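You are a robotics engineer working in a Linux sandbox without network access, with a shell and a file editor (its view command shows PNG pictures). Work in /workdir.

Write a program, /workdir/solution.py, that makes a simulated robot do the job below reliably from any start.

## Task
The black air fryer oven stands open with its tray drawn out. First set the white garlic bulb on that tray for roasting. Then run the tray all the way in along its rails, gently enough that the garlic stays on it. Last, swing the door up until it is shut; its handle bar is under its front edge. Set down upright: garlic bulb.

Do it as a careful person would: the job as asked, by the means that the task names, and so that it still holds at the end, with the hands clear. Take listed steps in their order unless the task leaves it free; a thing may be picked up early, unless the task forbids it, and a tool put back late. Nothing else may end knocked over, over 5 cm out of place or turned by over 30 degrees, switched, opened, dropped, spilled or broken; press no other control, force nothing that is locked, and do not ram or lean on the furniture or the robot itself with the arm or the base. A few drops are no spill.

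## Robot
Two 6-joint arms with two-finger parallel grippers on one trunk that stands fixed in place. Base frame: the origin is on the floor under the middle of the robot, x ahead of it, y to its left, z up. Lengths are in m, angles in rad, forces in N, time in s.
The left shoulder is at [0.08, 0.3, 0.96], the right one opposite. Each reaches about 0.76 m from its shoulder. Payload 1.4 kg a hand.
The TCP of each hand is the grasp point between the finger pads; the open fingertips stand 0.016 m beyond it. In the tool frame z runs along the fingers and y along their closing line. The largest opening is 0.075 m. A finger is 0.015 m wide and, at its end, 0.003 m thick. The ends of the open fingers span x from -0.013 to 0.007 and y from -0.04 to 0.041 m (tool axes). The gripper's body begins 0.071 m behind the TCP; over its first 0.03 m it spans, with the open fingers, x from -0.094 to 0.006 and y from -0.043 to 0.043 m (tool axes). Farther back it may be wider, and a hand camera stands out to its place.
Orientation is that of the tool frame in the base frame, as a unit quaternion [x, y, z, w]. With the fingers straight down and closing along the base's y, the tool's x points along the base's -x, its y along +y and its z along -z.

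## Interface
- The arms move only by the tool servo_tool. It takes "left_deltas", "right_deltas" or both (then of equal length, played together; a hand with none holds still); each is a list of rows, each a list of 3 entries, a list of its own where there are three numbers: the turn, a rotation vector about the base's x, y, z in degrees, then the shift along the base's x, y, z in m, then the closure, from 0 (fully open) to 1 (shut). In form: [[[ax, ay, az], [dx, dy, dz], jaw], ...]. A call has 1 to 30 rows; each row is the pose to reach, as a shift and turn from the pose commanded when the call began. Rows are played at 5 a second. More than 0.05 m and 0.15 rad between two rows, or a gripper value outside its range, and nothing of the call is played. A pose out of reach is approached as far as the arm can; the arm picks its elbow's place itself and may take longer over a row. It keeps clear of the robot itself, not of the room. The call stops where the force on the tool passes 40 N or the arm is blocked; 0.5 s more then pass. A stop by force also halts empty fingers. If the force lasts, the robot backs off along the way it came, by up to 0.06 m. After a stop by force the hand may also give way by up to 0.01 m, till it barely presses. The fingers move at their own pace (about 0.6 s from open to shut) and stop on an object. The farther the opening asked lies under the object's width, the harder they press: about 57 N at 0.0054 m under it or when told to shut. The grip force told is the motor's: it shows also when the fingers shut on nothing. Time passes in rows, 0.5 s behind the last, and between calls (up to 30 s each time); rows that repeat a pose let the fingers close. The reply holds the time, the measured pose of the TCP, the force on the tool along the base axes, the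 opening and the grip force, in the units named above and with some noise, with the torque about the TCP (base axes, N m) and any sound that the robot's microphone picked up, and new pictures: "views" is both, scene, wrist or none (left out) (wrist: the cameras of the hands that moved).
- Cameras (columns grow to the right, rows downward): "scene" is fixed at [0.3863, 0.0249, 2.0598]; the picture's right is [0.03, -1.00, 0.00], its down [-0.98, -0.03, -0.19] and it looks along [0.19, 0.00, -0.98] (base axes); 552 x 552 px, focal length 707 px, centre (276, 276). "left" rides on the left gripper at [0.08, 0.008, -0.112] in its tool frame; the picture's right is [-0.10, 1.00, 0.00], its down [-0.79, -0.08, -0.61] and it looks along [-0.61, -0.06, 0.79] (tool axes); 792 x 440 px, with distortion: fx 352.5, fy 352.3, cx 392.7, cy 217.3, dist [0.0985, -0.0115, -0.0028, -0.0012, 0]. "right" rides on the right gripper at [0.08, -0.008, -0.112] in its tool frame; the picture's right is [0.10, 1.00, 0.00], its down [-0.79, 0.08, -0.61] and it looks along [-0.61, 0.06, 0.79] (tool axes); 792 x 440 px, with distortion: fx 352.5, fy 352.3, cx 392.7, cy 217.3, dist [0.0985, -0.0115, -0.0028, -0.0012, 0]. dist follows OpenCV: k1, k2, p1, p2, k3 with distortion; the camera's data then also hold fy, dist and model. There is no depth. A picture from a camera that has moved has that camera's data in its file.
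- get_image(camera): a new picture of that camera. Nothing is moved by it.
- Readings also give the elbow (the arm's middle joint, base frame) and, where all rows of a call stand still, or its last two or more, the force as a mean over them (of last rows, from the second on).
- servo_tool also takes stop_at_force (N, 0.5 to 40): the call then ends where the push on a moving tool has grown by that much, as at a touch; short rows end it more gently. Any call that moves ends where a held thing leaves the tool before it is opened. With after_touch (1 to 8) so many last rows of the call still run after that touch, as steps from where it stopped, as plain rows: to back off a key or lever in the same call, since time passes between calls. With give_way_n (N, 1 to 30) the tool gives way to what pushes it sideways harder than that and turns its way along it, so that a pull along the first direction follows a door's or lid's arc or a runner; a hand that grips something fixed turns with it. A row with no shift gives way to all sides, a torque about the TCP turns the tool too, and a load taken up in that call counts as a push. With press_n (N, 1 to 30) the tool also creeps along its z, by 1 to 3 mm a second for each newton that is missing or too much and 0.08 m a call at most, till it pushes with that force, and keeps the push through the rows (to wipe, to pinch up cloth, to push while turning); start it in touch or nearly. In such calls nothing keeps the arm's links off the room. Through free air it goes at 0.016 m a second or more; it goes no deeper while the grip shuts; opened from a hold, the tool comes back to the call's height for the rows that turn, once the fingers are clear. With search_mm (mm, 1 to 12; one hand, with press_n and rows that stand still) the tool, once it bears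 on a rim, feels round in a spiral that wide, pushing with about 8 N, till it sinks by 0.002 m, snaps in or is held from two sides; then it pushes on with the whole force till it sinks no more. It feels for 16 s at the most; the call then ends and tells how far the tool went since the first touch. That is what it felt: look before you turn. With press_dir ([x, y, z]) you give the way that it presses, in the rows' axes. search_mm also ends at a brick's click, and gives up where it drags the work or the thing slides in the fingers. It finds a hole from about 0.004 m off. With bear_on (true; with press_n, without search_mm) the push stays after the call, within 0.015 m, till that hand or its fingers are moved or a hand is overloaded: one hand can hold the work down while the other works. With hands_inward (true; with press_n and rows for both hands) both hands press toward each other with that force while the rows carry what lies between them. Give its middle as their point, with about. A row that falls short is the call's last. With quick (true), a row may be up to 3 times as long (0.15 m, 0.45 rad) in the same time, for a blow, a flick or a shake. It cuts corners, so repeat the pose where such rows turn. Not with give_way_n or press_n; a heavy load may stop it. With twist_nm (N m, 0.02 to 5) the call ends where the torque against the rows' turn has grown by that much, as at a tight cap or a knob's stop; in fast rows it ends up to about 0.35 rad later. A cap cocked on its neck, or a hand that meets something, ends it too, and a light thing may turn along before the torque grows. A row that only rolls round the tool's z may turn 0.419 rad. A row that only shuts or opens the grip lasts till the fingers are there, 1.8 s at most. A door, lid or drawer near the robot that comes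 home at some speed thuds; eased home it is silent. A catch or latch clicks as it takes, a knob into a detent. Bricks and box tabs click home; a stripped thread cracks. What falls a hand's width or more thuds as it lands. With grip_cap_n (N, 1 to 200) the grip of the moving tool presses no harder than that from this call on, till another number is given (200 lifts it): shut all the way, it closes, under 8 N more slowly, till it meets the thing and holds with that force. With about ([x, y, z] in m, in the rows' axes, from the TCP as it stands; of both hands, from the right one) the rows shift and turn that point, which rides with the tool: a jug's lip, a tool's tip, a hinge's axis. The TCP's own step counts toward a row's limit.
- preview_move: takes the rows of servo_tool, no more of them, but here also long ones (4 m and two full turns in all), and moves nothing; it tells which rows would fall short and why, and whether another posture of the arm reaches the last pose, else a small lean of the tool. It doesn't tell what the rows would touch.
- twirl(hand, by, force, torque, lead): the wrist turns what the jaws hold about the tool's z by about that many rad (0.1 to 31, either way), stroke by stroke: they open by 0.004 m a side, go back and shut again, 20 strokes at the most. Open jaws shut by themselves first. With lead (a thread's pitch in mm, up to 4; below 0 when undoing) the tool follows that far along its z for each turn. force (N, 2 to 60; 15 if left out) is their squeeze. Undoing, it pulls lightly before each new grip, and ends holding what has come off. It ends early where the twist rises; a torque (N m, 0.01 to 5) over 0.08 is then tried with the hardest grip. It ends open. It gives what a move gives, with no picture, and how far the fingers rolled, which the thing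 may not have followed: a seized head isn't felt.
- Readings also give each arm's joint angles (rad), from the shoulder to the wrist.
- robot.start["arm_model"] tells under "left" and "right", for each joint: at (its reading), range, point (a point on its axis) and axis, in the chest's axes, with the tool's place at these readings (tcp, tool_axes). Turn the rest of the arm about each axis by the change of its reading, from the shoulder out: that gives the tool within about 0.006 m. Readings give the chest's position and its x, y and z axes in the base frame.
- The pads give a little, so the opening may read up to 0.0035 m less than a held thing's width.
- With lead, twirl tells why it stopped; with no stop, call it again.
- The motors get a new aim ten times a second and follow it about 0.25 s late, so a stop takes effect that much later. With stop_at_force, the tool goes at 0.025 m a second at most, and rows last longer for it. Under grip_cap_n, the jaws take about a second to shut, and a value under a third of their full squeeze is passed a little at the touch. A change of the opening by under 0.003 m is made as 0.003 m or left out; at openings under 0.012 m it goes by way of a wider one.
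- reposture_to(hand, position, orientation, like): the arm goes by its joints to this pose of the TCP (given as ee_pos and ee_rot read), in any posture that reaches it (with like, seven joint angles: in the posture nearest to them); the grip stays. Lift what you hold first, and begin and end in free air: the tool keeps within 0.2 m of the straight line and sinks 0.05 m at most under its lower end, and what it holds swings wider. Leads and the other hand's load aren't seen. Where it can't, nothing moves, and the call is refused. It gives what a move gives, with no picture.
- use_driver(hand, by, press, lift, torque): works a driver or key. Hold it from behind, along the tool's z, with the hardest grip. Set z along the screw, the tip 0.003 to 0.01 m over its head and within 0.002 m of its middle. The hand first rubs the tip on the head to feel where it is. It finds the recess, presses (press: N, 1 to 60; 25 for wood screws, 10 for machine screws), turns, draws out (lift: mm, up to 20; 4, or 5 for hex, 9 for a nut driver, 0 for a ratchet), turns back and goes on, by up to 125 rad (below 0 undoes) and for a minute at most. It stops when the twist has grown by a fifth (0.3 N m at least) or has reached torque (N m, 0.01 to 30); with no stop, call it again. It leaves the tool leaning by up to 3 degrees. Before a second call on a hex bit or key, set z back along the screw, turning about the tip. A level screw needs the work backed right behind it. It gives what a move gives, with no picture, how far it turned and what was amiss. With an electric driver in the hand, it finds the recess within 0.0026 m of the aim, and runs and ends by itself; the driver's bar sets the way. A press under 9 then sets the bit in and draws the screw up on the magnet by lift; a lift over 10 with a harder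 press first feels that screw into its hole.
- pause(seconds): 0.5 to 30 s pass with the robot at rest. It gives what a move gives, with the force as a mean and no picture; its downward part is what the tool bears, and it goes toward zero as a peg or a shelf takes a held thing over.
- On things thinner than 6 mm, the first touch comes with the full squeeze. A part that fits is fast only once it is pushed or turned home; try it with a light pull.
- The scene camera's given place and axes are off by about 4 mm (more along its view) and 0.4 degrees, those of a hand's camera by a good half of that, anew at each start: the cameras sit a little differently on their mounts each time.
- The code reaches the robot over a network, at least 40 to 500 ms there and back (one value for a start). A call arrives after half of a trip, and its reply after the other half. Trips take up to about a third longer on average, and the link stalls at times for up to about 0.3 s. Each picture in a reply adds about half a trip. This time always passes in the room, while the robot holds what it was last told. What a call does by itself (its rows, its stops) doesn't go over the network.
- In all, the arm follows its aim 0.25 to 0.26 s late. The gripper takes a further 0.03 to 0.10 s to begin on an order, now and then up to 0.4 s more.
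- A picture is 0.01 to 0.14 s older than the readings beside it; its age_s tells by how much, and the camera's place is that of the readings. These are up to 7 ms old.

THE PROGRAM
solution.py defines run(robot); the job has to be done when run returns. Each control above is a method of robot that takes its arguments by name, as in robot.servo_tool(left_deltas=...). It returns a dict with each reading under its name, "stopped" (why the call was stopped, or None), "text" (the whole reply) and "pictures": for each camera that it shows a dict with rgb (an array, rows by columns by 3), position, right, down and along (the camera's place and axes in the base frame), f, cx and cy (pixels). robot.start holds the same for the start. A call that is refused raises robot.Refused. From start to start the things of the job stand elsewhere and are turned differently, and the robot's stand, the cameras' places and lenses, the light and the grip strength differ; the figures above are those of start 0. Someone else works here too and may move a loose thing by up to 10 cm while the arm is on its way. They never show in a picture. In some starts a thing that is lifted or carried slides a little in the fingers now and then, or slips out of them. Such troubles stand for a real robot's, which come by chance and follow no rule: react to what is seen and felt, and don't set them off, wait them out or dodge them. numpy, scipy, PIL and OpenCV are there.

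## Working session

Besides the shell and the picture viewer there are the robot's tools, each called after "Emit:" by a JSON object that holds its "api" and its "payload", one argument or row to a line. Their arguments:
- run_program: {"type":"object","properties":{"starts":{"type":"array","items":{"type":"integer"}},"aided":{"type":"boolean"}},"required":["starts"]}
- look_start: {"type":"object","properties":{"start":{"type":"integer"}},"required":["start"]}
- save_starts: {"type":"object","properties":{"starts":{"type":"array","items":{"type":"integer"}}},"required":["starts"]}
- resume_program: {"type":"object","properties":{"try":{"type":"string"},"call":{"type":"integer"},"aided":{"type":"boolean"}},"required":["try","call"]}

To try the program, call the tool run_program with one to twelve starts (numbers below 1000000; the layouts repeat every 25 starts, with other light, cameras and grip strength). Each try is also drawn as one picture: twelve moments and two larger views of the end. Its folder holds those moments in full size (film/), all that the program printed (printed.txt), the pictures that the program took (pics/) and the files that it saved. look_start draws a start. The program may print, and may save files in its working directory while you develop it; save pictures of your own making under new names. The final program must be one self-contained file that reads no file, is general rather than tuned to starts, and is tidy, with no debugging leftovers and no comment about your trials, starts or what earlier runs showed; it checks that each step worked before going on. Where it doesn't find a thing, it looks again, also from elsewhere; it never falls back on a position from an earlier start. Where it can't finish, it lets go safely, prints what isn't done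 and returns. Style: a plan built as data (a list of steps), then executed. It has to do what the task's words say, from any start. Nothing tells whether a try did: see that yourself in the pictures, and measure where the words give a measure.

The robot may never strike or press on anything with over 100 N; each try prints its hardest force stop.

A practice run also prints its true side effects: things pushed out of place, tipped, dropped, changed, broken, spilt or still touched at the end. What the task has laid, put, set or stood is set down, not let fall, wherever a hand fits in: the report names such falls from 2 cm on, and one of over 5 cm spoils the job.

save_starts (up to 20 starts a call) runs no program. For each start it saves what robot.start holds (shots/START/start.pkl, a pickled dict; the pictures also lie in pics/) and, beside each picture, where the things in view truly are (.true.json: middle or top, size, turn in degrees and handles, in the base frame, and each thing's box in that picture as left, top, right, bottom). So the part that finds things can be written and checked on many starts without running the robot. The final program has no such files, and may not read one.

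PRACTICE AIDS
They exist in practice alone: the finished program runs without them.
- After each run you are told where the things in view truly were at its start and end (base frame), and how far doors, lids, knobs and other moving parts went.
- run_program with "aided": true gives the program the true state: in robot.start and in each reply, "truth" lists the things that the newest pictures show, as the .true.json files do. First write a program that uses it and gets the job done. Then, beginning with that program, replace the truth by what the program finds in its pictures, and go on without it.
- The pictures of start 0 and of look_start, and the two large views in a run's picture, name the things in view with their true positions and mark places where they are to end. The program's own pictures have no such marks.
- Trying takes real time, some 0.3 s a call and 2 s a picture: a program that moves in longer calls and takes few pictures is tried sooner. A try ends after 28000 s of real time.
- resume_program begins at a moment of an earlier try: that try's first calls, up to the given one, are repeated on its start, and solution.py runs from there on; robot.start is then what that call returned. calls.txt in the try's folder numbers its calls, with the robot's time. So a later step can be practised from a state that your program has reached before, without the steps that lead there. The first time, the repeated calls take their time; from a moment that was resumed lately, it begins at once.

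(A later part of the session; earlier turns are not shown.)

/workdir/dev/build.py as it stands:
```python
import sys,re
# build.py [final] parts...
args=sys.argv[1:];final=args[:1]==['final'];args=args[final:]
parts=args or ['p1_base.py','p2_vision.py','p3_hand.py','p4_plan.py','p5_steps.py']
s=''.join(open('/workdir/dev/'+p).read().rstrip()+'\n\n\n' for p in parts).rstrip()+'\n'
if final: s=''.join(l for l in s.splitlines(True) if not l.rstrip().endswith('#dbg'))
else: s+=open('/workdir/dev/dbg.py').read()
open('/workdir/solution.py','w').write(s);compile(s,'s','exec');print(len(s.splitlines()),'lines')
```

```bash
cd /workdir/dev; cat p5_steps.py
```

```text
# ---------------------------------------------------------------- the job

GOOD_OUTLINE, GOOD_LIE, GOOD_EDGES = 0.32, 0.47, 0.4
BAR_WIDTH = 0.009  # the least opening at which the fingers hold the handle bar
FINGERTIP = 0.016 * Z

# The door's swing: its angle, the hand's yaw and pitch (degrees), and how far the
# command leads the soft wrist to bear the door's weight (m). First the hand turns
# with the bar; then it lets the bar pivot in a light grip and comes level.
DOOR_LIFT = [(79, 0, 26, 0.04), (73, 0, 32, 0.045), (65, 0, 39, 0.045), (57, 0, 46, 0.045), (52, 0, 50, 0.045)]
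DOOR_CLOSE = [(54, 0, 35, 0.025), (54, 0, 20, 0.025), (54, -3, 8, 0.03), (46, -6, 6, 0.05), (38, -9, 4, 0.045),
              (30, -12, 2, 0.035), (22, -15, 0, 0.025), (14, -15, 0, 0.015), (6, -15, 0, 0.005), (2, -15, 0, 0)]
DOOR_LOWER = [(14, -15, 0, 0.01), (30, -12, 2, 0.02), (46, -6, 6, 0.025), (58, 0, 15, 0.025), (70, 0, 22, 0.02),
              (82, 0, 25, 0)]


def require(condition, complaint):
    if not condition:
        raise Trouble(complaint)


def require_sight(hand, condition, complaint):
    """A hand that does not see what it expects may be wrong about itself."""
    if not condition:
        hand.forget()
        raise Trouble(complaint)


class Job:
    def __init__(self, robot):
        self.robot = robot  #dbg
        self.hands = self.left, self.right = Hand(robot, "left"), Hand(robot, "right")
        self.kitchen = Kitchen()
        self.maybe_tipped = False

    @property
    def oven(self):
        return self.kitchen.oven

    # ---- moving and looking

    def rest(self, hand):
        goal = Pose(np.array([0.33, 0.93 * hand.column[1], 1.03]), attitude(0, 45))
        if np.linalg.norm(hand.position - goal.position) > 0.04:
            hand.go(*(self.kitchen.way(hand, hand.pose, goal, 0.02)[1:] if self.oven else [goal]), speed=0.2)

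    def clear_hands(self):
        for hand in self.hands:
            self.rest(hand)

    def travel(self, hand, goal):
        self.rest(self.left if hand is self.right else self.right)
        require(hand.go(*self.kitchen.way(hand, hand.pose, goal, 0.03)[1:], speed=0.2), "the hand's way is blocked")

    def overviews(self):
        """Pictures of the counter from above: the scene camera's, then, if more are wanted, each hand's."""
        self.clear_hands()
        self.right.play([self.right.aim], views="scene")
        view = View(self.right.reply["pictures"]["scene"])
        for hand in self.hands:
            hand.hide_in(view)
        yield view
        for hand in (self.right, self.left):
            hand.go((np.array([0.46, 0.55 * hand.column[1], 1.15]), attitude(0, 95)))
            hand.look()
            view = hand.level(self.oven or Oven(X))
            self.rest(hand)
            yield view

    def survey(self):
        """Find the things. Gives the picture that shows the garlic."""
        for view in self.overviews():
            self.kitchen.oven = self.oven or find_oven(view)
            garlic = self.oven and find_garlic(view, self.oven)
            overlay(view, 'survey', door_plan_edges(self.oven) if self.oven else (), garlic); note('survey', self.oven and (mm(self.oven.origin), np.degrees(self.oven.yaw).round(1)), garlic and mm(garlic.waist), garlic and garlic.match, true_of(self.robot, 'garlic'))  #dbg
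            if garlic and garlic.match > GOOD_OUTLINE:
                self.kitchen.garlic, self.kitchen.berries = garlic, find_berries(view)
                return view
        raise Trouble(f"the {'garlic' if self.oven else 'oven'} is nowhere in sight")

    def view_garlic(self, hand):
        """A picture of the garlic, with the hand's turn corrected: roughly by where
        the garlic shows in it, then finely by the straight lines around it."""
        seen, guess = fit_garlic(hand.look(), self.kitchen.garlic, 0.05), copy(hand)
        note('rough', mm(seen.waist - self.kitchen.garlic.waist), seen.match)  #dbg
        if seen.match > GOOD_OUTLINE:
            guess.place(seen.waist, self.kitchen.garlic.waist, 0.1)
        return hand.level(self.oven, guess.view())

    def inspect(self):
        """Find the garlic, and see from above and from two sides how it lies."""
        views = [self.survey()]
        _, poses, hand = max(((*self.kitchen.lookouts(hand), hand) for hand in self.hands), key=lambda way: way[0])
        require(poses, "no hand can get a look at the garlic")
        for pose in poses:
            self.travel(hand, pose)
            views.append(self.view_garlic(hand))
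        lie = fit_lie(views, self.kitchen.garlic.waist, 0.028)
        keep(views, self.kitchen.garlic.waist); [overlay(v, f'lie{i}', (), fit_garlic(v, lie._replace(waist=self.kitchen.garlic.waist), 0.028)) for i, v in enumerate(views)]; note('inspect', hand.name, [int(ypr(p.axes)[0]) for p in poses], tilt_of(lie.axis), heading(lie.axis), lie.match, true_of(self.robot, 'garlic'))  #dbg
        require_sight(hand, lie.match > GOOD_LIE, "the garlic is not where it was")
        waist = self.oven.resting(views[0].eye, lie.waist)
        self.kitchen.garlic = Bulb(waist + (waist_height(tilt_of(lie.axis)) - GARLIC_WAIST) * Z, lie.axis)

    def sight_garlic(self, hand, view, reach):
        """Correct where the hand is taken to be by the garlic's outline."""
        garlic = self.kitchen.garlic
        seen = fit_garlic(view, garlic, reach)
        overlay(view, 'pick', (), seen); note('pick', hand.name, 'miss', mm(seen.waist - garlic.waist), seen.match, ypr(hand.axes), true_of(self.robot, 'garlic'))  #dbg
        require_sight(hand, seen.match > GOOD_OUTLINE and np.linalg.norm(seen.waist - garlic.waist) < reach + 0.008,
                      "the garlic is not where it was")
        hand.place(seen.waist, garlic.waist, 0.03)
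        note('state', np.degrees(hand.errors[:9]).round(1), mm(hand.errors[9:]))  #dbg

    def sight_oven(self, hand, parts, reach):
        """Correct where the hand is taken to be by the edges of these parts of the oven."""
        hand.look()
        view = hand.level(self.oven)
        edges = [edge for part in parts for edge in part(self.oven, view.eye)]
        shift, match = align_edges(view, edges, (reach,) * 3, reach / 8)
        view.move(np.eye(3), view.eye, -shift); overlay(view, 'sight', edges); note('sight', 'shift', mm(shift), match)  #dbg
        require_sight(hand, match > GOOD_EDGES, "the oven's edges are not where they should be")
        middle = np.mean([edge[:2] for edge in edges], (0, 1))
        hand.place(middle + shift, middle, 0.005)
        note('state', np.degrees(hand.errors[:9]).round(1), mm(hand.errors[9:]))  #dbg

    # ---- the garlic

    def approach(self):
        """Plan the next carry and go to its start; plan it anew once the hand's errors are known."""
        carry = self.kitchen.next_carry(self.hands, *self.hands)
        for _ in range(3):
            hand, planned = carry.hand, carry.pick_axes
            require(carry.room > HOPELESS, "the garlic is out of reach")
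            note('carry', hand.name, carry.room, carry.merit, ypr(planned), mm(carry.hold), mm(self.oven.local(carry.goal.waist)), ypr(carry.put_axes), tilt_of(carry.goal.axis))  #dbg
            position = self.kitchen.garlic.waist - planned @ carry.hold + standoff(planned)
            self.travel(hand, Pose(position, planned @ turn(0.15 * Y) if carry.grip is BY_TOP else planned))
            self.sight_garlic(hand, self.view_garlic(hand), 0.028)
            carry = self.kitchen.next_carry([hand], *self.hands)
            if carry.room > BARE and np.linalg.norm(turn_vector(carry.pick_axes @ planned.T)) < 0.2:
                note('carry!', hand.name, carry.room, carry.merit, ypr(carry.pick_axes), mm(carry.hold), mm(self.oven.local(carry.goal.waist)), ypr(carry.put_axes), tilt_of(carry.goal.axis))  #dbg
                return carry
        raise Trouble("no way to take the garlic was found")

    def pick(self, carry):
        """Close in on the garlic by sight and grip it. Gives the garlic's waist in tool axes."""
        hand, axes, waist = carry.hand, carry.pick_axes, self.kitchen.garlic.waist
        grasp = waist - axes @ carry.hold
        hand.ease(grasp + 0.45 * standoff(axes), axes, 0.009)
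        self.sight_garlic(hand, hand.look(), 0.01)
        hand.ease(grasp, axes)
        note('grasp', mm((waist - hand.position) @ hand.axes))  #dbg
        hand.grip(0, carry.grip.force, rows=1)
        held = (waist - hand.position) @ hand.axes * [1, 0, 1]
        note('gripped', mm(held), hand.opening)  #dbg
        require(hand.holds(carry.grip.width) and hand.opening < 0.06 and np.linalg.norm(held - carry.hold) < 0.011,
                "the fingers have no good hold of the garlic")
        return held

    def lower(self, hand, position, width):
        """Lower the hand toward a position, and on till the garlic in it stands firm."""
        hand.nudge(position + 0.006 * Z - hand.position, speed=0.04)
        for _ in range(12):
            require(hand.holds(width), "the garlic slipped from the fingers")
            height = hand.position[2]
            hand.nudge(-0.004 * Z)
            note('down', mm(hand.position - position), mm(hand.lag), hand.opening)  #dbg
            if height - hand.position[2] < 0.001 and hand.lag[2] < -0.006:
                break
        hand.nudge(hand.lag * [0, 0, -0.6])

    def set_down(self, carry, held):
        """Carry the garlic to its goal. If the way is barred, set it down where it is."""
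        hand = carry.hand
        goal = Pose(carry.goal.waist - carry.put_axes @ held, carry.put_axes)
        lifted, above = (Pose(position + 0.025 * Z, axes) for position, axes in (hand.pose, goal))
        arrived = hand.go(lifted, *self.kitchen.way(hand, lifted, above, 0.018, held), above, speed=0.12)
        require(hand.holds(carry.grip.width), "the garlic slipped from the fingers")
        waist = hand.position + hand.axes @ held
        height = waist[2] - self.oven.floor_at(waist) - GARLIC_WAIST
        self.lower(hand, goal.position if arrived else hand.position - height * Z, carry.grip.width)
        require(hand.holds(carry.grip.width), "the garlic slipped from the fingers")
        require(arrived, "the garlic's way was barred")

    def move_garlic(self):
        """One carry: onto the tray, or to where it can be taken better."""
        if self.maybe_tipped:
            self.inspect()
        else:
            self.survey()
        self.maybe_tipped = True
        carry = self.approach()
        hand = carry.hand
        try:
            held = self.pick(carry)
            if carry.grip is BY_TOP:
                hand.nudge(carry.goal.waist - self.kitchen.garlic.waist, speed=0.03)
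                note('dragged', mm(hand.position + hand.axes @ held - carry.goal.waist), hand.opening, ypr(hand.axes))  #dbg
            else:
                self.set_down(carry, held)
        finally:
            if hand.closure:
                hand.grip(FULL_OPENING)
            hand.go((hand.position + 0.7 * standoff(hand.axes), hand.axes), speed=0.08)
        self.kitchen.garlic, self.maybe_tipped = carry.goal, carry.grip is BY_TOP or tilt_of(carry.goal.axis) > 12

    def garlic_on_tray(self):
        def on_tray():
            return self.oven.floor_at(self.kitchen.garlic.waist) > COUNTER_Z + TRAY_BOTTOM

        if on_tray():
            self.maybe_tipped = True
            self.inspect()
        return on_tray() and tilt_of(self.kitchen.garlic.axis) < 20

    # ---- the tray

    def run_tray_in(self):
        """Push the tray by its front rim with the fingertips, slowly, till it stops."""
        hand, oven, y, inward = self.left, self.oven, 0.06, self.oven.axes @ X

        def tip_at(x, z, yaw, pitch):
            axes = attitude(yaw, pitch, -90)
            return Pose(oven.world([x, y, z]) - axes @ FINGERTIP, axes)

        def tip_x():
            return oven.local(hand.position + hand.axes @ FINGERTIP)[0]

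        self.travel(hand, Pose(oven.world([-0.333, 0, 0.106]), attitude(-10, 30)))
        self.sight_oven(hand, (handle_edges, door_end_edges, tray_front_edges), 0.03)
        hand.grip(0.008, rows=1)
        try:
            hand.go(tip_at(-0.285, 0.105, -10, 22), tip_at(TRAY_FRONT - 0.037, 0.094, -10, 22))
            if oven.tray_in == 0:
                self.sight_oven(hand, (tray_front_edges,), 0.008)
            hand.ease(*tip_at(TRAY_FRONT - 0.012, 0.085, -10, 22), 0.002)
            hand.go(tip_at(TRAY_FRONT + TRAY_TRAVEL - 0.012, 0.085, -12, 12), speed=0.05)
            stalls = 0
            for _ in range(12):
                before = tip_x()
                hand.nudge(0.003 * inward)
                stalls = stalls + 1 if tip_x() - before < 0.001 else 0
                note('push', tip_x(), mm(hand.lag))  #dbg
                if stalls >= 2 and hand.lag @ inward > 0.008:
                    break
            oven.tray_in = min(tip_x() - TRAY_FRONT, TRAY_TRAVEL)
        finally:
            hand.go(tip_at(min(tip_x(), -0.085), 0.105, -10, 15), tip_at(-0.3, 0.105, -10, 15))
            hand.grip(FULL_OPENING, rows=1)
        require(stalls >= 2 and oven.tray_in > TRAY_TRAVEL - 0.014, "the tray did not reach its stop")
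        oven.tray_in = TRAY_TRAVEL

    def garlic_inside(self):
        """Whether the garlic has gone in with the tray and still stands, seen from up to three places."""
        hand, oven = self.left, self.oven
        expected = Bulb(self.kitchen.garlic.waist + TRAY_TRAVEL * oven.axes @ X)
        for yaw in (0, -15, 15):
            self.travel(hand, Pose(expected.waist + 0.07 * Z - 0.24 * attitude(yaw, 0)[:, 2], attitude(yaw, 45)))
            hand.look()
            seen = fit_garlic(hand.level(oven), expected, 0.025)
            overlay(hand.view(), 'inside', (), seen); note('inside', mm(seen.waist - expected.waist), seen.match, true_of(self.robot, 'garlic'), true_of(self.robot, 'tray'))  #dbg
            if seen.match > GOOD_OUTLINE:
                return True
        return False

    # ---- the door

    def take_bar(self, y):
        """Slide the lower finger along the counter under the handle bar, and grip. Gives the bar in tool axes."""
        hand, oven = self.left, self.oven
        axes, opening, inward = attitude(0, 25, -90), 0.021, oven.axes @ X
        lower_tip = FINGERTIP - np.sign(axes[2, 1]) * (opening / 2 + 0.003) * Y
        hand.grip(opening, rows=1)
        hand.ease(oven.world([-0.268, y, 0.006]) - axes @ lower_tip, axes)
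        hand.nudge(-0.014 * Z, speed=0.03)
        bar = oven.on_door(BAR_ALONG, y, BAR_OUT)
        for _ in range(6):
            short = (bar - hand.position - hand.axes @ lower_tip) @ inward + 0.004
            note('in', mm(oven.local(hand.position + hand.axes @ lower_tip)), mm(hand.lag))  #dbg
            if short < 0.0015 or hand.lag @ inward > 0.005:
                break
            hand.nudge((short - 0.004 if short > 0.012 else min(short, 0.003)) * inward, speed=0.03)
        hand.nudge(0.008 * inward + (0.016 - hand.lag[2]) * Z, speed=0.03)
        note('in', mm(oven.local(hand.position + hand.axes @ lower_tip)), mm(hand.lag))  #dbg
        for force in (15, 60):
            hand.grip(0, force, rows=1)
        depth = (bar - hand.position) @ inward / (hand.axes[:, 2] @ inward)
        note('bar', mm(depth), hand.opening, mm(oven.local(hand.position)))  #dbg
        require(hand.holds(BAR_WIDTH) and hand.opening < 0.017 and depth < 0.011, "the fingers missed the handle bar")
        return depth * Z

    def shut_door(self):
        """Swing the door up by its bar and press it home. If it won't go, let it down again gently."""
        hand, oven, y, inward = self.left, self.oven, -0.005, self.oven.axes @ X

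        def swing(rows):
            poses = []
            for angle, yaw, pitch, lead in rows:
                position = oven.on_door(BAR_ALONG, y, BAR_OUT, np.radians(angle)) - attitude(yaw, pitch, -90) @ bar
                up = 0.45 * Z - 0.55 * attitude(yaw, pitch)[:, 0]
                poses.append((position + lead * up, attitude(yaw, pitch - 131 * lead, -90)))
            done = hand.go(*poses, speed=0.07)
            note('swing', done, door_angle(), hand.opening, mm(hand.lag))  #dbg
            return done and hand.holds(BAR_WIDTH)

        def door_angle():
            x, _, z = oven.local(hand.position + hand.axes @ bar)
            return np.degrees(np.arctan2(-x, z - HINGE_Z) - np.arctan2(BAR_OUT, BAR_ALONG))

        self.travel(hand, Pose(oven.world([-0.3, y, 0.07]), attitude(0, 25, -90)))
        self.sight_oven(hand, (handle_edges, door_end_edges, tray_front_edges), 0.012)
        try:
            bar = self.take_bar(y)
            raised = swing(DOOR_LIFT) and door_angle() < 62
            hand.grip(0, 10, rows=1)
            if not (raised and swing(DOOR_CLOSE) and door_angle() < 8):
                if hand.holds(BAR_WIDTH):
                    swing([row for row in DOOR_LOWER if row[0] >= min(door_angle(), 82)])
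                raise Trouble("the door did not swing shut")
            caught = False
            for _ in range(10):
                hand.nudge(0.003 * inward)
                note('push', door_angle(), mm(hand.lag))  #dbg
                if caught or hand.lag @ inward > 0.012:
                    break
                caught = "click" in hand.reply["text"]
        finally:
            hand.grip(FULL_OPENING if hand.position[2] > COUNTER_Z + 0.1 else 0.03)
            hand.nudge(-0.07 * hand.axes[:, 2])
            hand.grip(FULL_OPENING, rows=1)

    def door_is_shut(self):
        """Whether the handle bar, let go of, is where a shut door has it."""
        self.left.look()
        view, shut = self.left.level(self.oven), replace(self.oven, door=0.0)
        shift, match = align_edges(view, handle_edges(shut, view.eye), (0.02,) * 3, 0.0025)
        note('door', mm(shift), match, true_of(self.robot, 'door'))  #dbg
        if match > GOOD_EDGES and np.linalg.norm(shift) < 0.012:
            self.kitchen.oven = shut
        return self.oven is shut

    def hands_are_clear(self):
        return all(self.kitchen.clearance(hand.position + hand_shape(hand.opening) @ hand.axes.T).min() > 0.02
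                   for hand in self.hands)


Step = namedtuple("Step", "goal action check tries")
PLAN = [Step("set the garlic upright on the tray", Job.move_garlic, Job.garlic_on_tray, 14),
        Step("run the tray all the way in", Job.run_tray_in, Job.garlic_inside, 2),
        Step("swing the door shut", Job.shut_door, Job.door_is_shut, 3),
        Step("take the hands clear", Job.clear_hands, Job.hands_are_clear, 2)]


def carry_out(robot, job, step):
    """Do a step, again if need be, till its check says that it has worked."""
    for _ in range(step.tries):
        try:
            step.action(job)
            if step.check(job):
                return True
        except (Trouble, robot.Refused) as trouble:
            print(f"Trying to {step.goal}: {trouble}.")
            note('TROUBLE', trouble)  #dbg
    return False


def run(robot):
    job = Job(robot)
    for index, step in enumerate(PLAN):
        if not carry_out(robot, job, step):
            carry_out(robot, job, PLAN[-1])
            print("Not done:", "; ".join(step.goal for step in PLAN[index:-1] or [step]))
            return
    print("Done.")
```

```bash
cd /workdir/dev; python3 build.py; cat dbg.py; cat t6.py; cat e7.py; ls /workdir/shots | wc -l
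```

```text
1347 lines

# ---- development only
import pickle as _pickle
np.set_printoptions(precision=4, suppress=True, linewidth=200)
_LOG = []
_TXT = open("notes.txt", "w")
def note(*a):
    print(f"[{len(_LOG)-1}]", *[(x.round(4) if isinstance(x, np.ndarray) else round(float(x), 3) if isinstance(x, float) else x) for x in a], file=_TXT, flush=True)
def mm(v):
    return (np.asarray(v) * 1000).round(1)
def ypr(R):
    return Rotation.from_matrix(R @ np.array([-Z, Y, X])).as_euler("ZYX", degrees=True).round(1)
def overlay(view, name, edges=(), bulb=None):
    im = (255 * (view.rgb / 255) ** .8).astype("uint8").copy()
    for a, b, _ in edges:
        cv2.polylines(im, [(view.project(np.linspace(a, b, 8)) * 16).astype(np.int32)], False, (0, 255, 0), 1, cv2.LINE_AA, 4)
    if bulb is not None:
        for q in garlic_outline(view, bulb.waist, bulb.axis)[0]:
            cv2.circle(im, tuple((q * 16).astype(int).tolist()), 12, (0, 255, 0), -1, cv2.LINE_AA, 4)
    if im.shape[1] > 600:
        im = im[::-1, ::-1]
    cv2.imwrite(f"ov_{len(_LOG)-1:03d}_{name}.jpg", im[..., ::-1])
def keep(views, waist):
    _pickle.dump(([dict(v.__dict__, rgb=v.rgb.astype("uint8"), grey=None, free=v.free > .5) for v in views], waist), open(f"lie_{len(_LOG)-1:03d}.pkl", "wb"))
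class Spy:
    def __init__(self, robot):
        self._r = robot; self.Refused = robot.Refused; self.start = robot.start; _LOG.append(("start", {}, robot.start)); self.truth = robot.start.get("truth")
    def __getattr__(self, name):
        def call(**kw):
            r = getattr(self._r, name)(**kw)
            if "heard" in r["text"]: print("  HEARD", [l for l in r["text"].split("\n") if "heard" in l], file=_TXT)
            _LOG.append((name, kw, r))
            if r.get("truth"): self.truth = r["truth"]
            for h in ("left", "right"):
                if h + "_deltas" in kw:
                    extra = [l for l in r["text"].split("\n") if not l.startswith(("left", "right", "chest", "time", "truth", "stop"))]
                    rows = kw[h + "_deltas"]
                    print(f"    c{len(_LOG)-1} {h[0]} t{r['time']} n{len(rows)} d{mm(rows[-1][1])} j{rows[-1][2]:.2f} -> {mm(r[h+'_ee_pos'])} F{r[h+'_wrist_force']} w{r[h+'_gripper_width']} g{r[h+'_grip_force']} {(r['stopped'] or '')[:90]} {str(extra)[:300] if extra else ''}", file=_TXT, flush=True)
            return r
        return call
def true_of(robot, name):
    if name == "garlic":
        return [(t["centre"], t["tilt"]) for t in robot.truth or () if t["name"] == "garlic bulb"]
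    return [t["now"] for t in robot.truth or () if t["name"] == "air fryer oven " + name and "now" in t]
_run = run
def run(robot):
    try:
        spy = Spy(robot)
        if robot.start["time"] > 0:
            note("resumed", list(robot.start), list(robot.start["pictures"]))
            spy.start = dict(robot.start, pictures={n: robot.get_image(camera=n)["pictures"][n] for n in ("left", "right")})
        _run(spy)
    finally:
        _pickle.dump(_LOG, open("log.pkl", "wb"))
import pickle,json,sys,time
def note(*a): print(*a)
exec(''.join(open('/workdir/dev/'+p).read()+'\n' for p in ['p1_base.py','p2_vision.py','p3_hand.py','p4_plan.py']))
np.set_printoptions(precision=3,suppress=True,linewidth=170)
def thing(T,n): return [x for x in T if x['name']==n][0]
def ypr(R): return Rotation.from_matrix(R @ np.array([-Z, Y, X])).as_euler("ZYX", degrees=True).round(0)
class Rb: pass
def setup(s):
    rb=Rb();rb.start=pickle.load(open(f'/workdir/shots/{s}/start.pkl','rb'));T=json.load(open(f'/workdir/shots/{s}/pics/000_scene.true.json'))['things']
    pv=thing(T,'air fryer oven door')['pivot'];o=Oven(np.array([pv[0],pv[1],COUNTER_Z]))
    k=Kitchen(o,Bulb(np.r_[thing(T,'garlic bulb')['centre'][:2],COUNTER_Z+GARLIC_WAIST]),[np.array(thing(T,'hulled strawberry')['centre'])])
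    return k,Hand(rb,'left'),Hand(rb,'right')
def lie(t,h): t,h=np.radians([t,h]);return np.array([np.sin(t)*np.cos(h),np.sin(t)*np.sin(h),np.cos(t)])
def chain(k,L,R,n=6):
    t=time.time();out=''
    for leg in range(n):
        c=k.next_carry((L,R),L,R)
        if c.goal is None: return out+' NONE'
        w=c.goal.waist;tl=tilt_of(c.goal.axis)
        out+=f' | {c.hand.name[0]} {c.room*1000:.0f} {ypr(c.pick_axes)[:2].astype(int).tolist()} h{c.hold[2]*1000:.0f}>{(k.oven.local(w)[:2]*1000).round().astype(int).tolist()}{ypr(c.put_axes)[:2].astype(int).tolist()} t{tl:.0f}'+(f'@{heading(c.goal.axis):.0f}' if tl>33 else '')
        rest=0 if tl<33 else 60 if tl<75 else 123
        k.garlic=Bulb(w,lie(rest,heading(c.goal.axis)))
        if w[2]>0.98 or c.room<-0.005: break
    return out+f' {time.time()-t:.0f}s'
if __name__=='__main__':
  for s in range(25):
    k,L,R=setup(s);print(s,chain(k,L,R))
# experiment: the first scene pictures are useless; the door's closing fails once; the tray is pushed only part way at first
_overviews = Job.overviews
_count = [0]
def overviews(self):
    _count[0] += 1
    views = _overviews(self)
    if _count[0] in (1, 2):
        next(views)
    yield from views
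Job.overviews = overviews
_CLOSE = list(DOOR_CLOSE)
_shut = Job.shut_door
def shut_door(self):
    DOOR_CLOSE[:] = _CLOSE if hasattr(self, 'again') else _CLOSE[:6]
    self.again = True
    try:
        _shut(self)
    finally:
        self.left.look(); note('AFTER DOOR', true_of(self.robot, 'door'))
PLAN[2] = PLAN[2]._replace(action=shut_door)
_tray = Job.run_tray_in
def run_tray_in(self):
    global TRAY_TRAVEL
    if hasattr(self, 'again2'):
        return _tray(self)
    self.again2 = True
    TRAY_TRAVEL = 0.07
    try:
        _tray(self)
    finally:
        TRAY_TRAVEL = 0.17
        self.left.look(); note('AFTER TRAY', self.oven.tray_in, true_of(self.robot, 'tray'))
PLAN[1] = PLAN[1]._replace(action=run_tray_in)
40
```

Emit:
{"api": "run_program", "payload": {
  "starts": [13,37,36,19,32],
  "aided": true
}}

```text
start 13: the program ran to its end; ended at 175 s after 88 calls; force stops 0; side effects: none; picture: runs/022_start13/film.png
truly, at the start (base frame, m): garlic bulb middle [0.528, -0.202, 0.943], turned 167.0 degrees; air fryer oven tray top [0.695, 0.02, 0.993], turned -90.0 degrees; air fryer oven tray middle [0.695, 0.02, 0.993], slid to 0.17 (shut 0.0, open 0.17); air fryer oven door middle [0.592, 0.02, 0.948], turned to 81.8 degrees (shut 0.0, open 88.0); fruit tartlet middle [0.48, 0.25, 0.933]; fruit tartlet middle [0.5, 0.35, 0.933]; snack tray middle [0.535, 0.28, 0.925], turned -176.0 degrees; hulled strawberry middle [0.496, -0.43, 0.932], turned -180.0 degrees; fruit tartlet middle [0.55, 0.28, 0.933]; fruit tartlet middle [0.58, 0.36, 0.933]; fruit tartlet middle [0.58, 0.201, 0.932]; can drawer middle [0.694, -0.26, 0.746], slid to 0.0 (shut 0.0, open 0.432); utensil top drawer middle [0.694, 0.277, 0.743], slid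 to 0.0 (shut 0.0, open 0.432)
truly, at the end (base frame, m): air fryer oven door middle [0.719, 0.02, 1.066], turned to 0.0 degrees (shut 0.0, open 88.0); fruit tartlet middle [0.48, 0.25, 0.933]; fruit tartlet middle [0.5, 0.35, 0.933]; snack tray middle [0.535, 0.28, 0.925], turned -176.0 degrees; fruit tartlet middle [0.55, 0.28, 0.933]; hulled strawberry middle [0.496, -0.43, 0.932], turned -180.0 degrees; fruit tartlet middle [0.58, 0.36, 0.933]; fruit tartlet middle [0.58, 0.2, 0.933]
truly, parts that move: air fryer oven tray slides from 0 (shut) to 170 (open) mm: 170 at the start, -0 to 170 on the way, 0 at the end; air fryer oven door turns from 0 (shut) to 88 (open) degrees: 81.8 at the start, -0 to 81.9 on the way, 0 at the end; can drawer slides from 0 (shut) to 432 (open) mm: 0 at the start, 0 to 0 on the way, 0 at the end; utensil top drawer slides from 0 (shut) to 432 (open) mm: 0 at the start, 0 to 0 on the way, 0 at the end; air fryer oven dial turns from 0 (shut) to 270 (open) degrees: 0 at the start, 0 to 0 on the way, 0 at the end
Trying to set the garlic upright on the tray: the garlic is not where it was.
Done.

start 37: the program ran to its end; ended at 203 s after 99 calls; force stops 0; side effects: none; picture: runs/022_start37/film.png
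truly, at the start (base frame, m): garlic bulb middle [0.659, -0.124, 0.943], turned 3.0 degrees; air fryer oven tray top [0.745, 0.17, 0.993], turned -90.0 degrees; air fryer oven tray middle [0.745, 0.17, 0.993], slid to 0.17 (shut 0.0, open 0.17); air fryer oven door middle [0.642, 0.17, 0.948], turned to 81.8 degrees (shut 0.0, open 88.0); hulled strawberry middle [0.567, -0.28, 0.932], turned -180.0 degrees; fruit tartlet middle [0.53, 0.4, 0.933]; snack tray middle [0.585, 0.43, 0.925], turned -176.0 degrees; fruit tartlet middle [0.6, 0.43, 0.933]; fruit tartlet middle [0.63, 0.351, 0.932]; fruit tartlet middle [0.63, 0.51, 0.933]; can drawer middle [0.744, -0.11, 0.746], slid to 0.0 (shut 0.0, open 0.432)
truly, at the end (base frame, m): air fryer oven door middle [0.769, 0.17, 1.066], turned to 0.0 degrees (shut 0.0, open 88.0); fruit tartlet middle [0.53, 0.4, 0.933]; hulled strawberry middle [0.567, -0.28, 0.932], turned -180.0 degrees; snack tray middle [0.585, 0.43, 0.925], turned -176.0 degrees; fruit tartlet middle [0.63, 0.35, 0.933]; fruit tartlet middle [0.6, 0.43, 0.933]; fruit tartlet middle [0.63, 0.51, 0.933]
truly, parts that move: air fryer oven tray slides from 0 (shut) to 170 (open) mm: 170 at the start, -0 to 170 on the way, 0 at the end; air fryer oven door turns from 0 (shut) to 88 (open) degrees: 81.8 at the start, -0 to 81.9 on the way, 0 at the end; can drawer slides from 0 (shut) to 432 (open) mm: 0 at the start, 0 to 0 on the way, 0 at the end; air fryer oven dial turns from 0 (shut) to 270 (open) degrees: 0 at the start, 0 to 0 on the way, 0 at the end; utensil top drawer slides from 0 (shut) to 432 (open) mm: 0 at the start, 0 to 0 on the way, 0 at the end
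Done.

start 36: the program ran to its end; ended at 277 s after 125 calls; force stops 0; side effects: none; picture: runs/022_start36/film.png
truly, at the start (base frame, m): garlic bulb middle [0.62, -0.141, 0.943], turned -139.0 degrees; air fryer oven tray top [0.695, 0.12, 0.993], turned -90.0 degrees; air fryer oven tray middle [0.695, 0.12, 0.993], slid to 0.17 (shut 0.0, open 0.17); air fryer oven door middle [0.592, 0.12, 0.948], turned to 81.8 degrees (shut 0.0, open 88.0); fruit tartlet middle [0.48, 0.35, 0.933]; hulled strawberry middle [0.511, -0.33, 0.932], turned -180.0 degrees; snack tray middle [0.535, 0.38, 0.925], turned -176.0 degrees; fruit tartlet middle [0.5, 0.45, 0.933]; fruit tartlet middle [0.55, 0.38, 0.933]; fruit tartlet middle [0.58, 0.301, 0.932]; fruit tartlet middle [0.58, 0.46, 0.933]; utensil top drawer middle [0.694, 0.377, 0.743], slid to 0.0 (shut 0.0, open 0.432); can drawer middle [0.694, -0.16, 0.746], slid to 0.0 (shut 0.0, open 0.432)
truly, at the end (base frame, m): air fryer oven door middle [0.718, 0.12, 1.066], turned to 0.1 degrees (shut 0.0, open 88.0); fruit tartlet middle [0.48, 0.35, 0.933]; hulled strawberry middle [0.511, -0.33, 0.932], turned -180.0 degrees; snack tray middle [0.535, 0.38, 0.925], turned -176.0 degrees; fruit tartlet middle [0.55, 0.38, 0.933]; fruit tartlet middle [0.5, 0.45, 0.933]; fruit tartlet middle [0.58, 0.3, 0.933]; fruit tartlet middle [0.58, 0.46, 0.933]; air fryer oven dial middle [0.719, 0.21, 1.245], turned to 0.0 degrees (shut 0.0, open 270.0)
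truly, parts that move: air fryer oven tray slides from 0 (shut) to 170 (open) mm: 170 at the start, -0 to 170 on the way, 0 at the end; air fryer oven door turns from 0 (shut) to 88 (open) degrees: 81.8 at the start, 0.1 to 81.9 on the way, 0.1 at the end; utensil top drawer slides from 0 (shut) to 432 (open) mm: 0 at the start, 0 to 0 on the way, 0 at the end; can drawer slides from 0 (shut) to 432 (open) mm: 0 at the start, 0 to 0 on the way, 0 at the end; air fryer oven dial turns from 0 (shut) to 270 (open) degrees: 0 at the start, 0 to 0 on the way, 0 at the end
Trying to set the garlic upright on the tray: the garlic is not where it was.
Trying to set the garlic upright on the tray: the garlic slipped from the fingers.
Done.

start 19: the program ran to its end; ended at 342 s after 168 calls; force stops 0; side effects: none; picture: runs/022_start19/film.png
truly, at the start (base frame, m): garlic bulb middle [0.745, -0.131, 0.943], turned -63.0 degrees; air fryer oven tray top [0.745, 0.17, 0.993], turned -90.0 degrees; air fryer oven tray middle [0.745, 0.17, 0.993], slid to 0.17 (shut 0.0, open 0.17); air fryer oven door middle [0.642, 0.17, 0.948], turned to 81.8 degrees (shut 0.0, open 88.0); fruit tartlet middle [0.53, 0.4, 0.933]; hulled strawberry middle [0.625, -0.198, 0.932], turned -180.0 degrees; snack tray middle [0.585, 0.43, 0.925], turned -176.0 degrees; fruit tartlet middle [0.55, 0.5, 0.933]; fruit tartlet middle [0.6, 0.43, 0.933]; fruit tartlet middle [0.63, 0.351, 0.932]; fruit tartlet middle [0.63, 0.51, 0.933]; can drawer middle [0.744, -0.11, 0.746], slid to 0.0 (shut 0.0, open 0.432)
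truly, at the end (base frame, m): air fryer oven door middle [0.769, 0.17, 1.066], turned to 0.0 degrees (shut 0.0, open 88.0); fruit tartlet middle [0.53, 0.4, 0.933]; hulled strawberry middle [0.625, -0.198, 0.932], turned -180.0 degrees; snack tray middle [0.585, 0.43, 0.925], turned -176.0 degrees; fruit tartlet middle [0.63, 0.35, 0.933]; fruit tartlet middle [0.6, 0.43, 0.933]; fruit tartlet middle [0.55, 0.5, 0.933]; fruit tartlet middle [0.63, 0.51, 0.933]
truly, parts that move: air fryer oven tray slides from 0 (shut) to 170 (open) mm: 170 at the start, -0 to 170 on the way, 0 at the end; air fryer oven door turns from 0 (shut) to 88 (open) degrees: 81.8 at the start, -0 to 81.9 on the way, 0 at the end; can drawer slides from 0 (shut) to 432 (open) mm: 0 at the start, 0 to 0 on the way, 0 at the end; air fryer oven dial turns from 0 (shut) to 270 (open) degrees: 0 at the start, 0 to 0 on the way, 0 at the end; utensil top drawer slides from 0 (shut) to 432 (open) mm: 0 at the start, 0 to 0 on the way, 0 at the end
Trying to set the garlic upright on the tray: the garlic is not where it was.
Trying to set the garlic upright on the tray: the garlic slipped from the fingers.
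Done.

start 32: the program ran to its end; ended at 281 s after 124 calls; force stops 0; side effects: none; picture: runs/022_start32/film.png
truly, at the start (base frame, m): garlic bulb middle [0.62, -0.114, 0.943], turned -53.0 degrees; air fryer oven tray top [0.745, 0.12, 0.993], turned -90.0 degrees; air fryer oven tray middle [0.745, 0.12, 0.993], slid to 0.17 (shut 0.0, open 0.17); air fryer oven door middle [0.642, 0.12, 0.948], turned to 81.8 degrees (shut 0.0, open 88.0); fruit tartlet middle [0.53, 0.35, 0.933]; hulled strawberry middle [0.66, -0.33, 0.932], turned -180.0 degrees; fruit tartlet middle [0.55, 0.45, 0.933]; snack tray middle [0.585, 0.38, 0.925], turned -176.0 degrees; fruit tartlet middle [0.6, 0.38, 0.933]; fruit tartlet middle [0.63, 0.301, 0.932]; fruit tartlet middle [0.63, 0.46, 0.933]; can drawer middle [0.744, -0.16, 0.746], slid to 0.0 (shut 0.0, open 0.432)
truly, at the end (base frame, m): air fryer oven tray middle [0.914, 0.12, 0.993], slid to 0.0012 (shut 0.0, open 0.17); air fryer oven door middle [0.769, 0.12, 1.066], turned to 0.0 degrees (shut 0.0, open 88.0); fruit tartlet middle [0.53, 0.35, 0.933]; fruit tartlet middle [0.55, 0.45, 0.933]; snack tray middle [0.585, 0.38, 0.925], turned -176.0 degrees; fruit tartlet middle [0.6, 0.38, 0.933]; fruit tartlet middle [0.63, 0.3, 0.933]; hulled strawberry middle [0.66, -0.33, 0.932], turned -180.0 degrees; fruit tartlet middle [0.63, 0.46, 0.933]
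truly, parts that move: air fryer oven tray slides from 0 (shut) to 170 (open) mm: 170 at the start, -0 to 170 on the way, 1.2 at the end; air fryer oven door turns from 0 (shut) to 88 (open) degrees: 81.8 at the start, -0 to 81.9 on the way, 0 at the end; can drawer slides from 0 (shut) to 432 (open) mm: 0 at the start, 0 to 0 on the way, 0 at the end; air fryer oven dial turns from 0 (shut) to 270 (open) degrees: 0 at the start, 0 to 0 on the way, 0 at the end; utensil top drawer slides from 0 (shut) to 432 (open) mm: 0 at the start, 0 to 0 on the way, 0 at the end
Trying to set the garlic upright on the tray: the garlic is not where it was.
Trying to set the garlic upright on the tray: the garlic slipped from the fingers.
Done.
```

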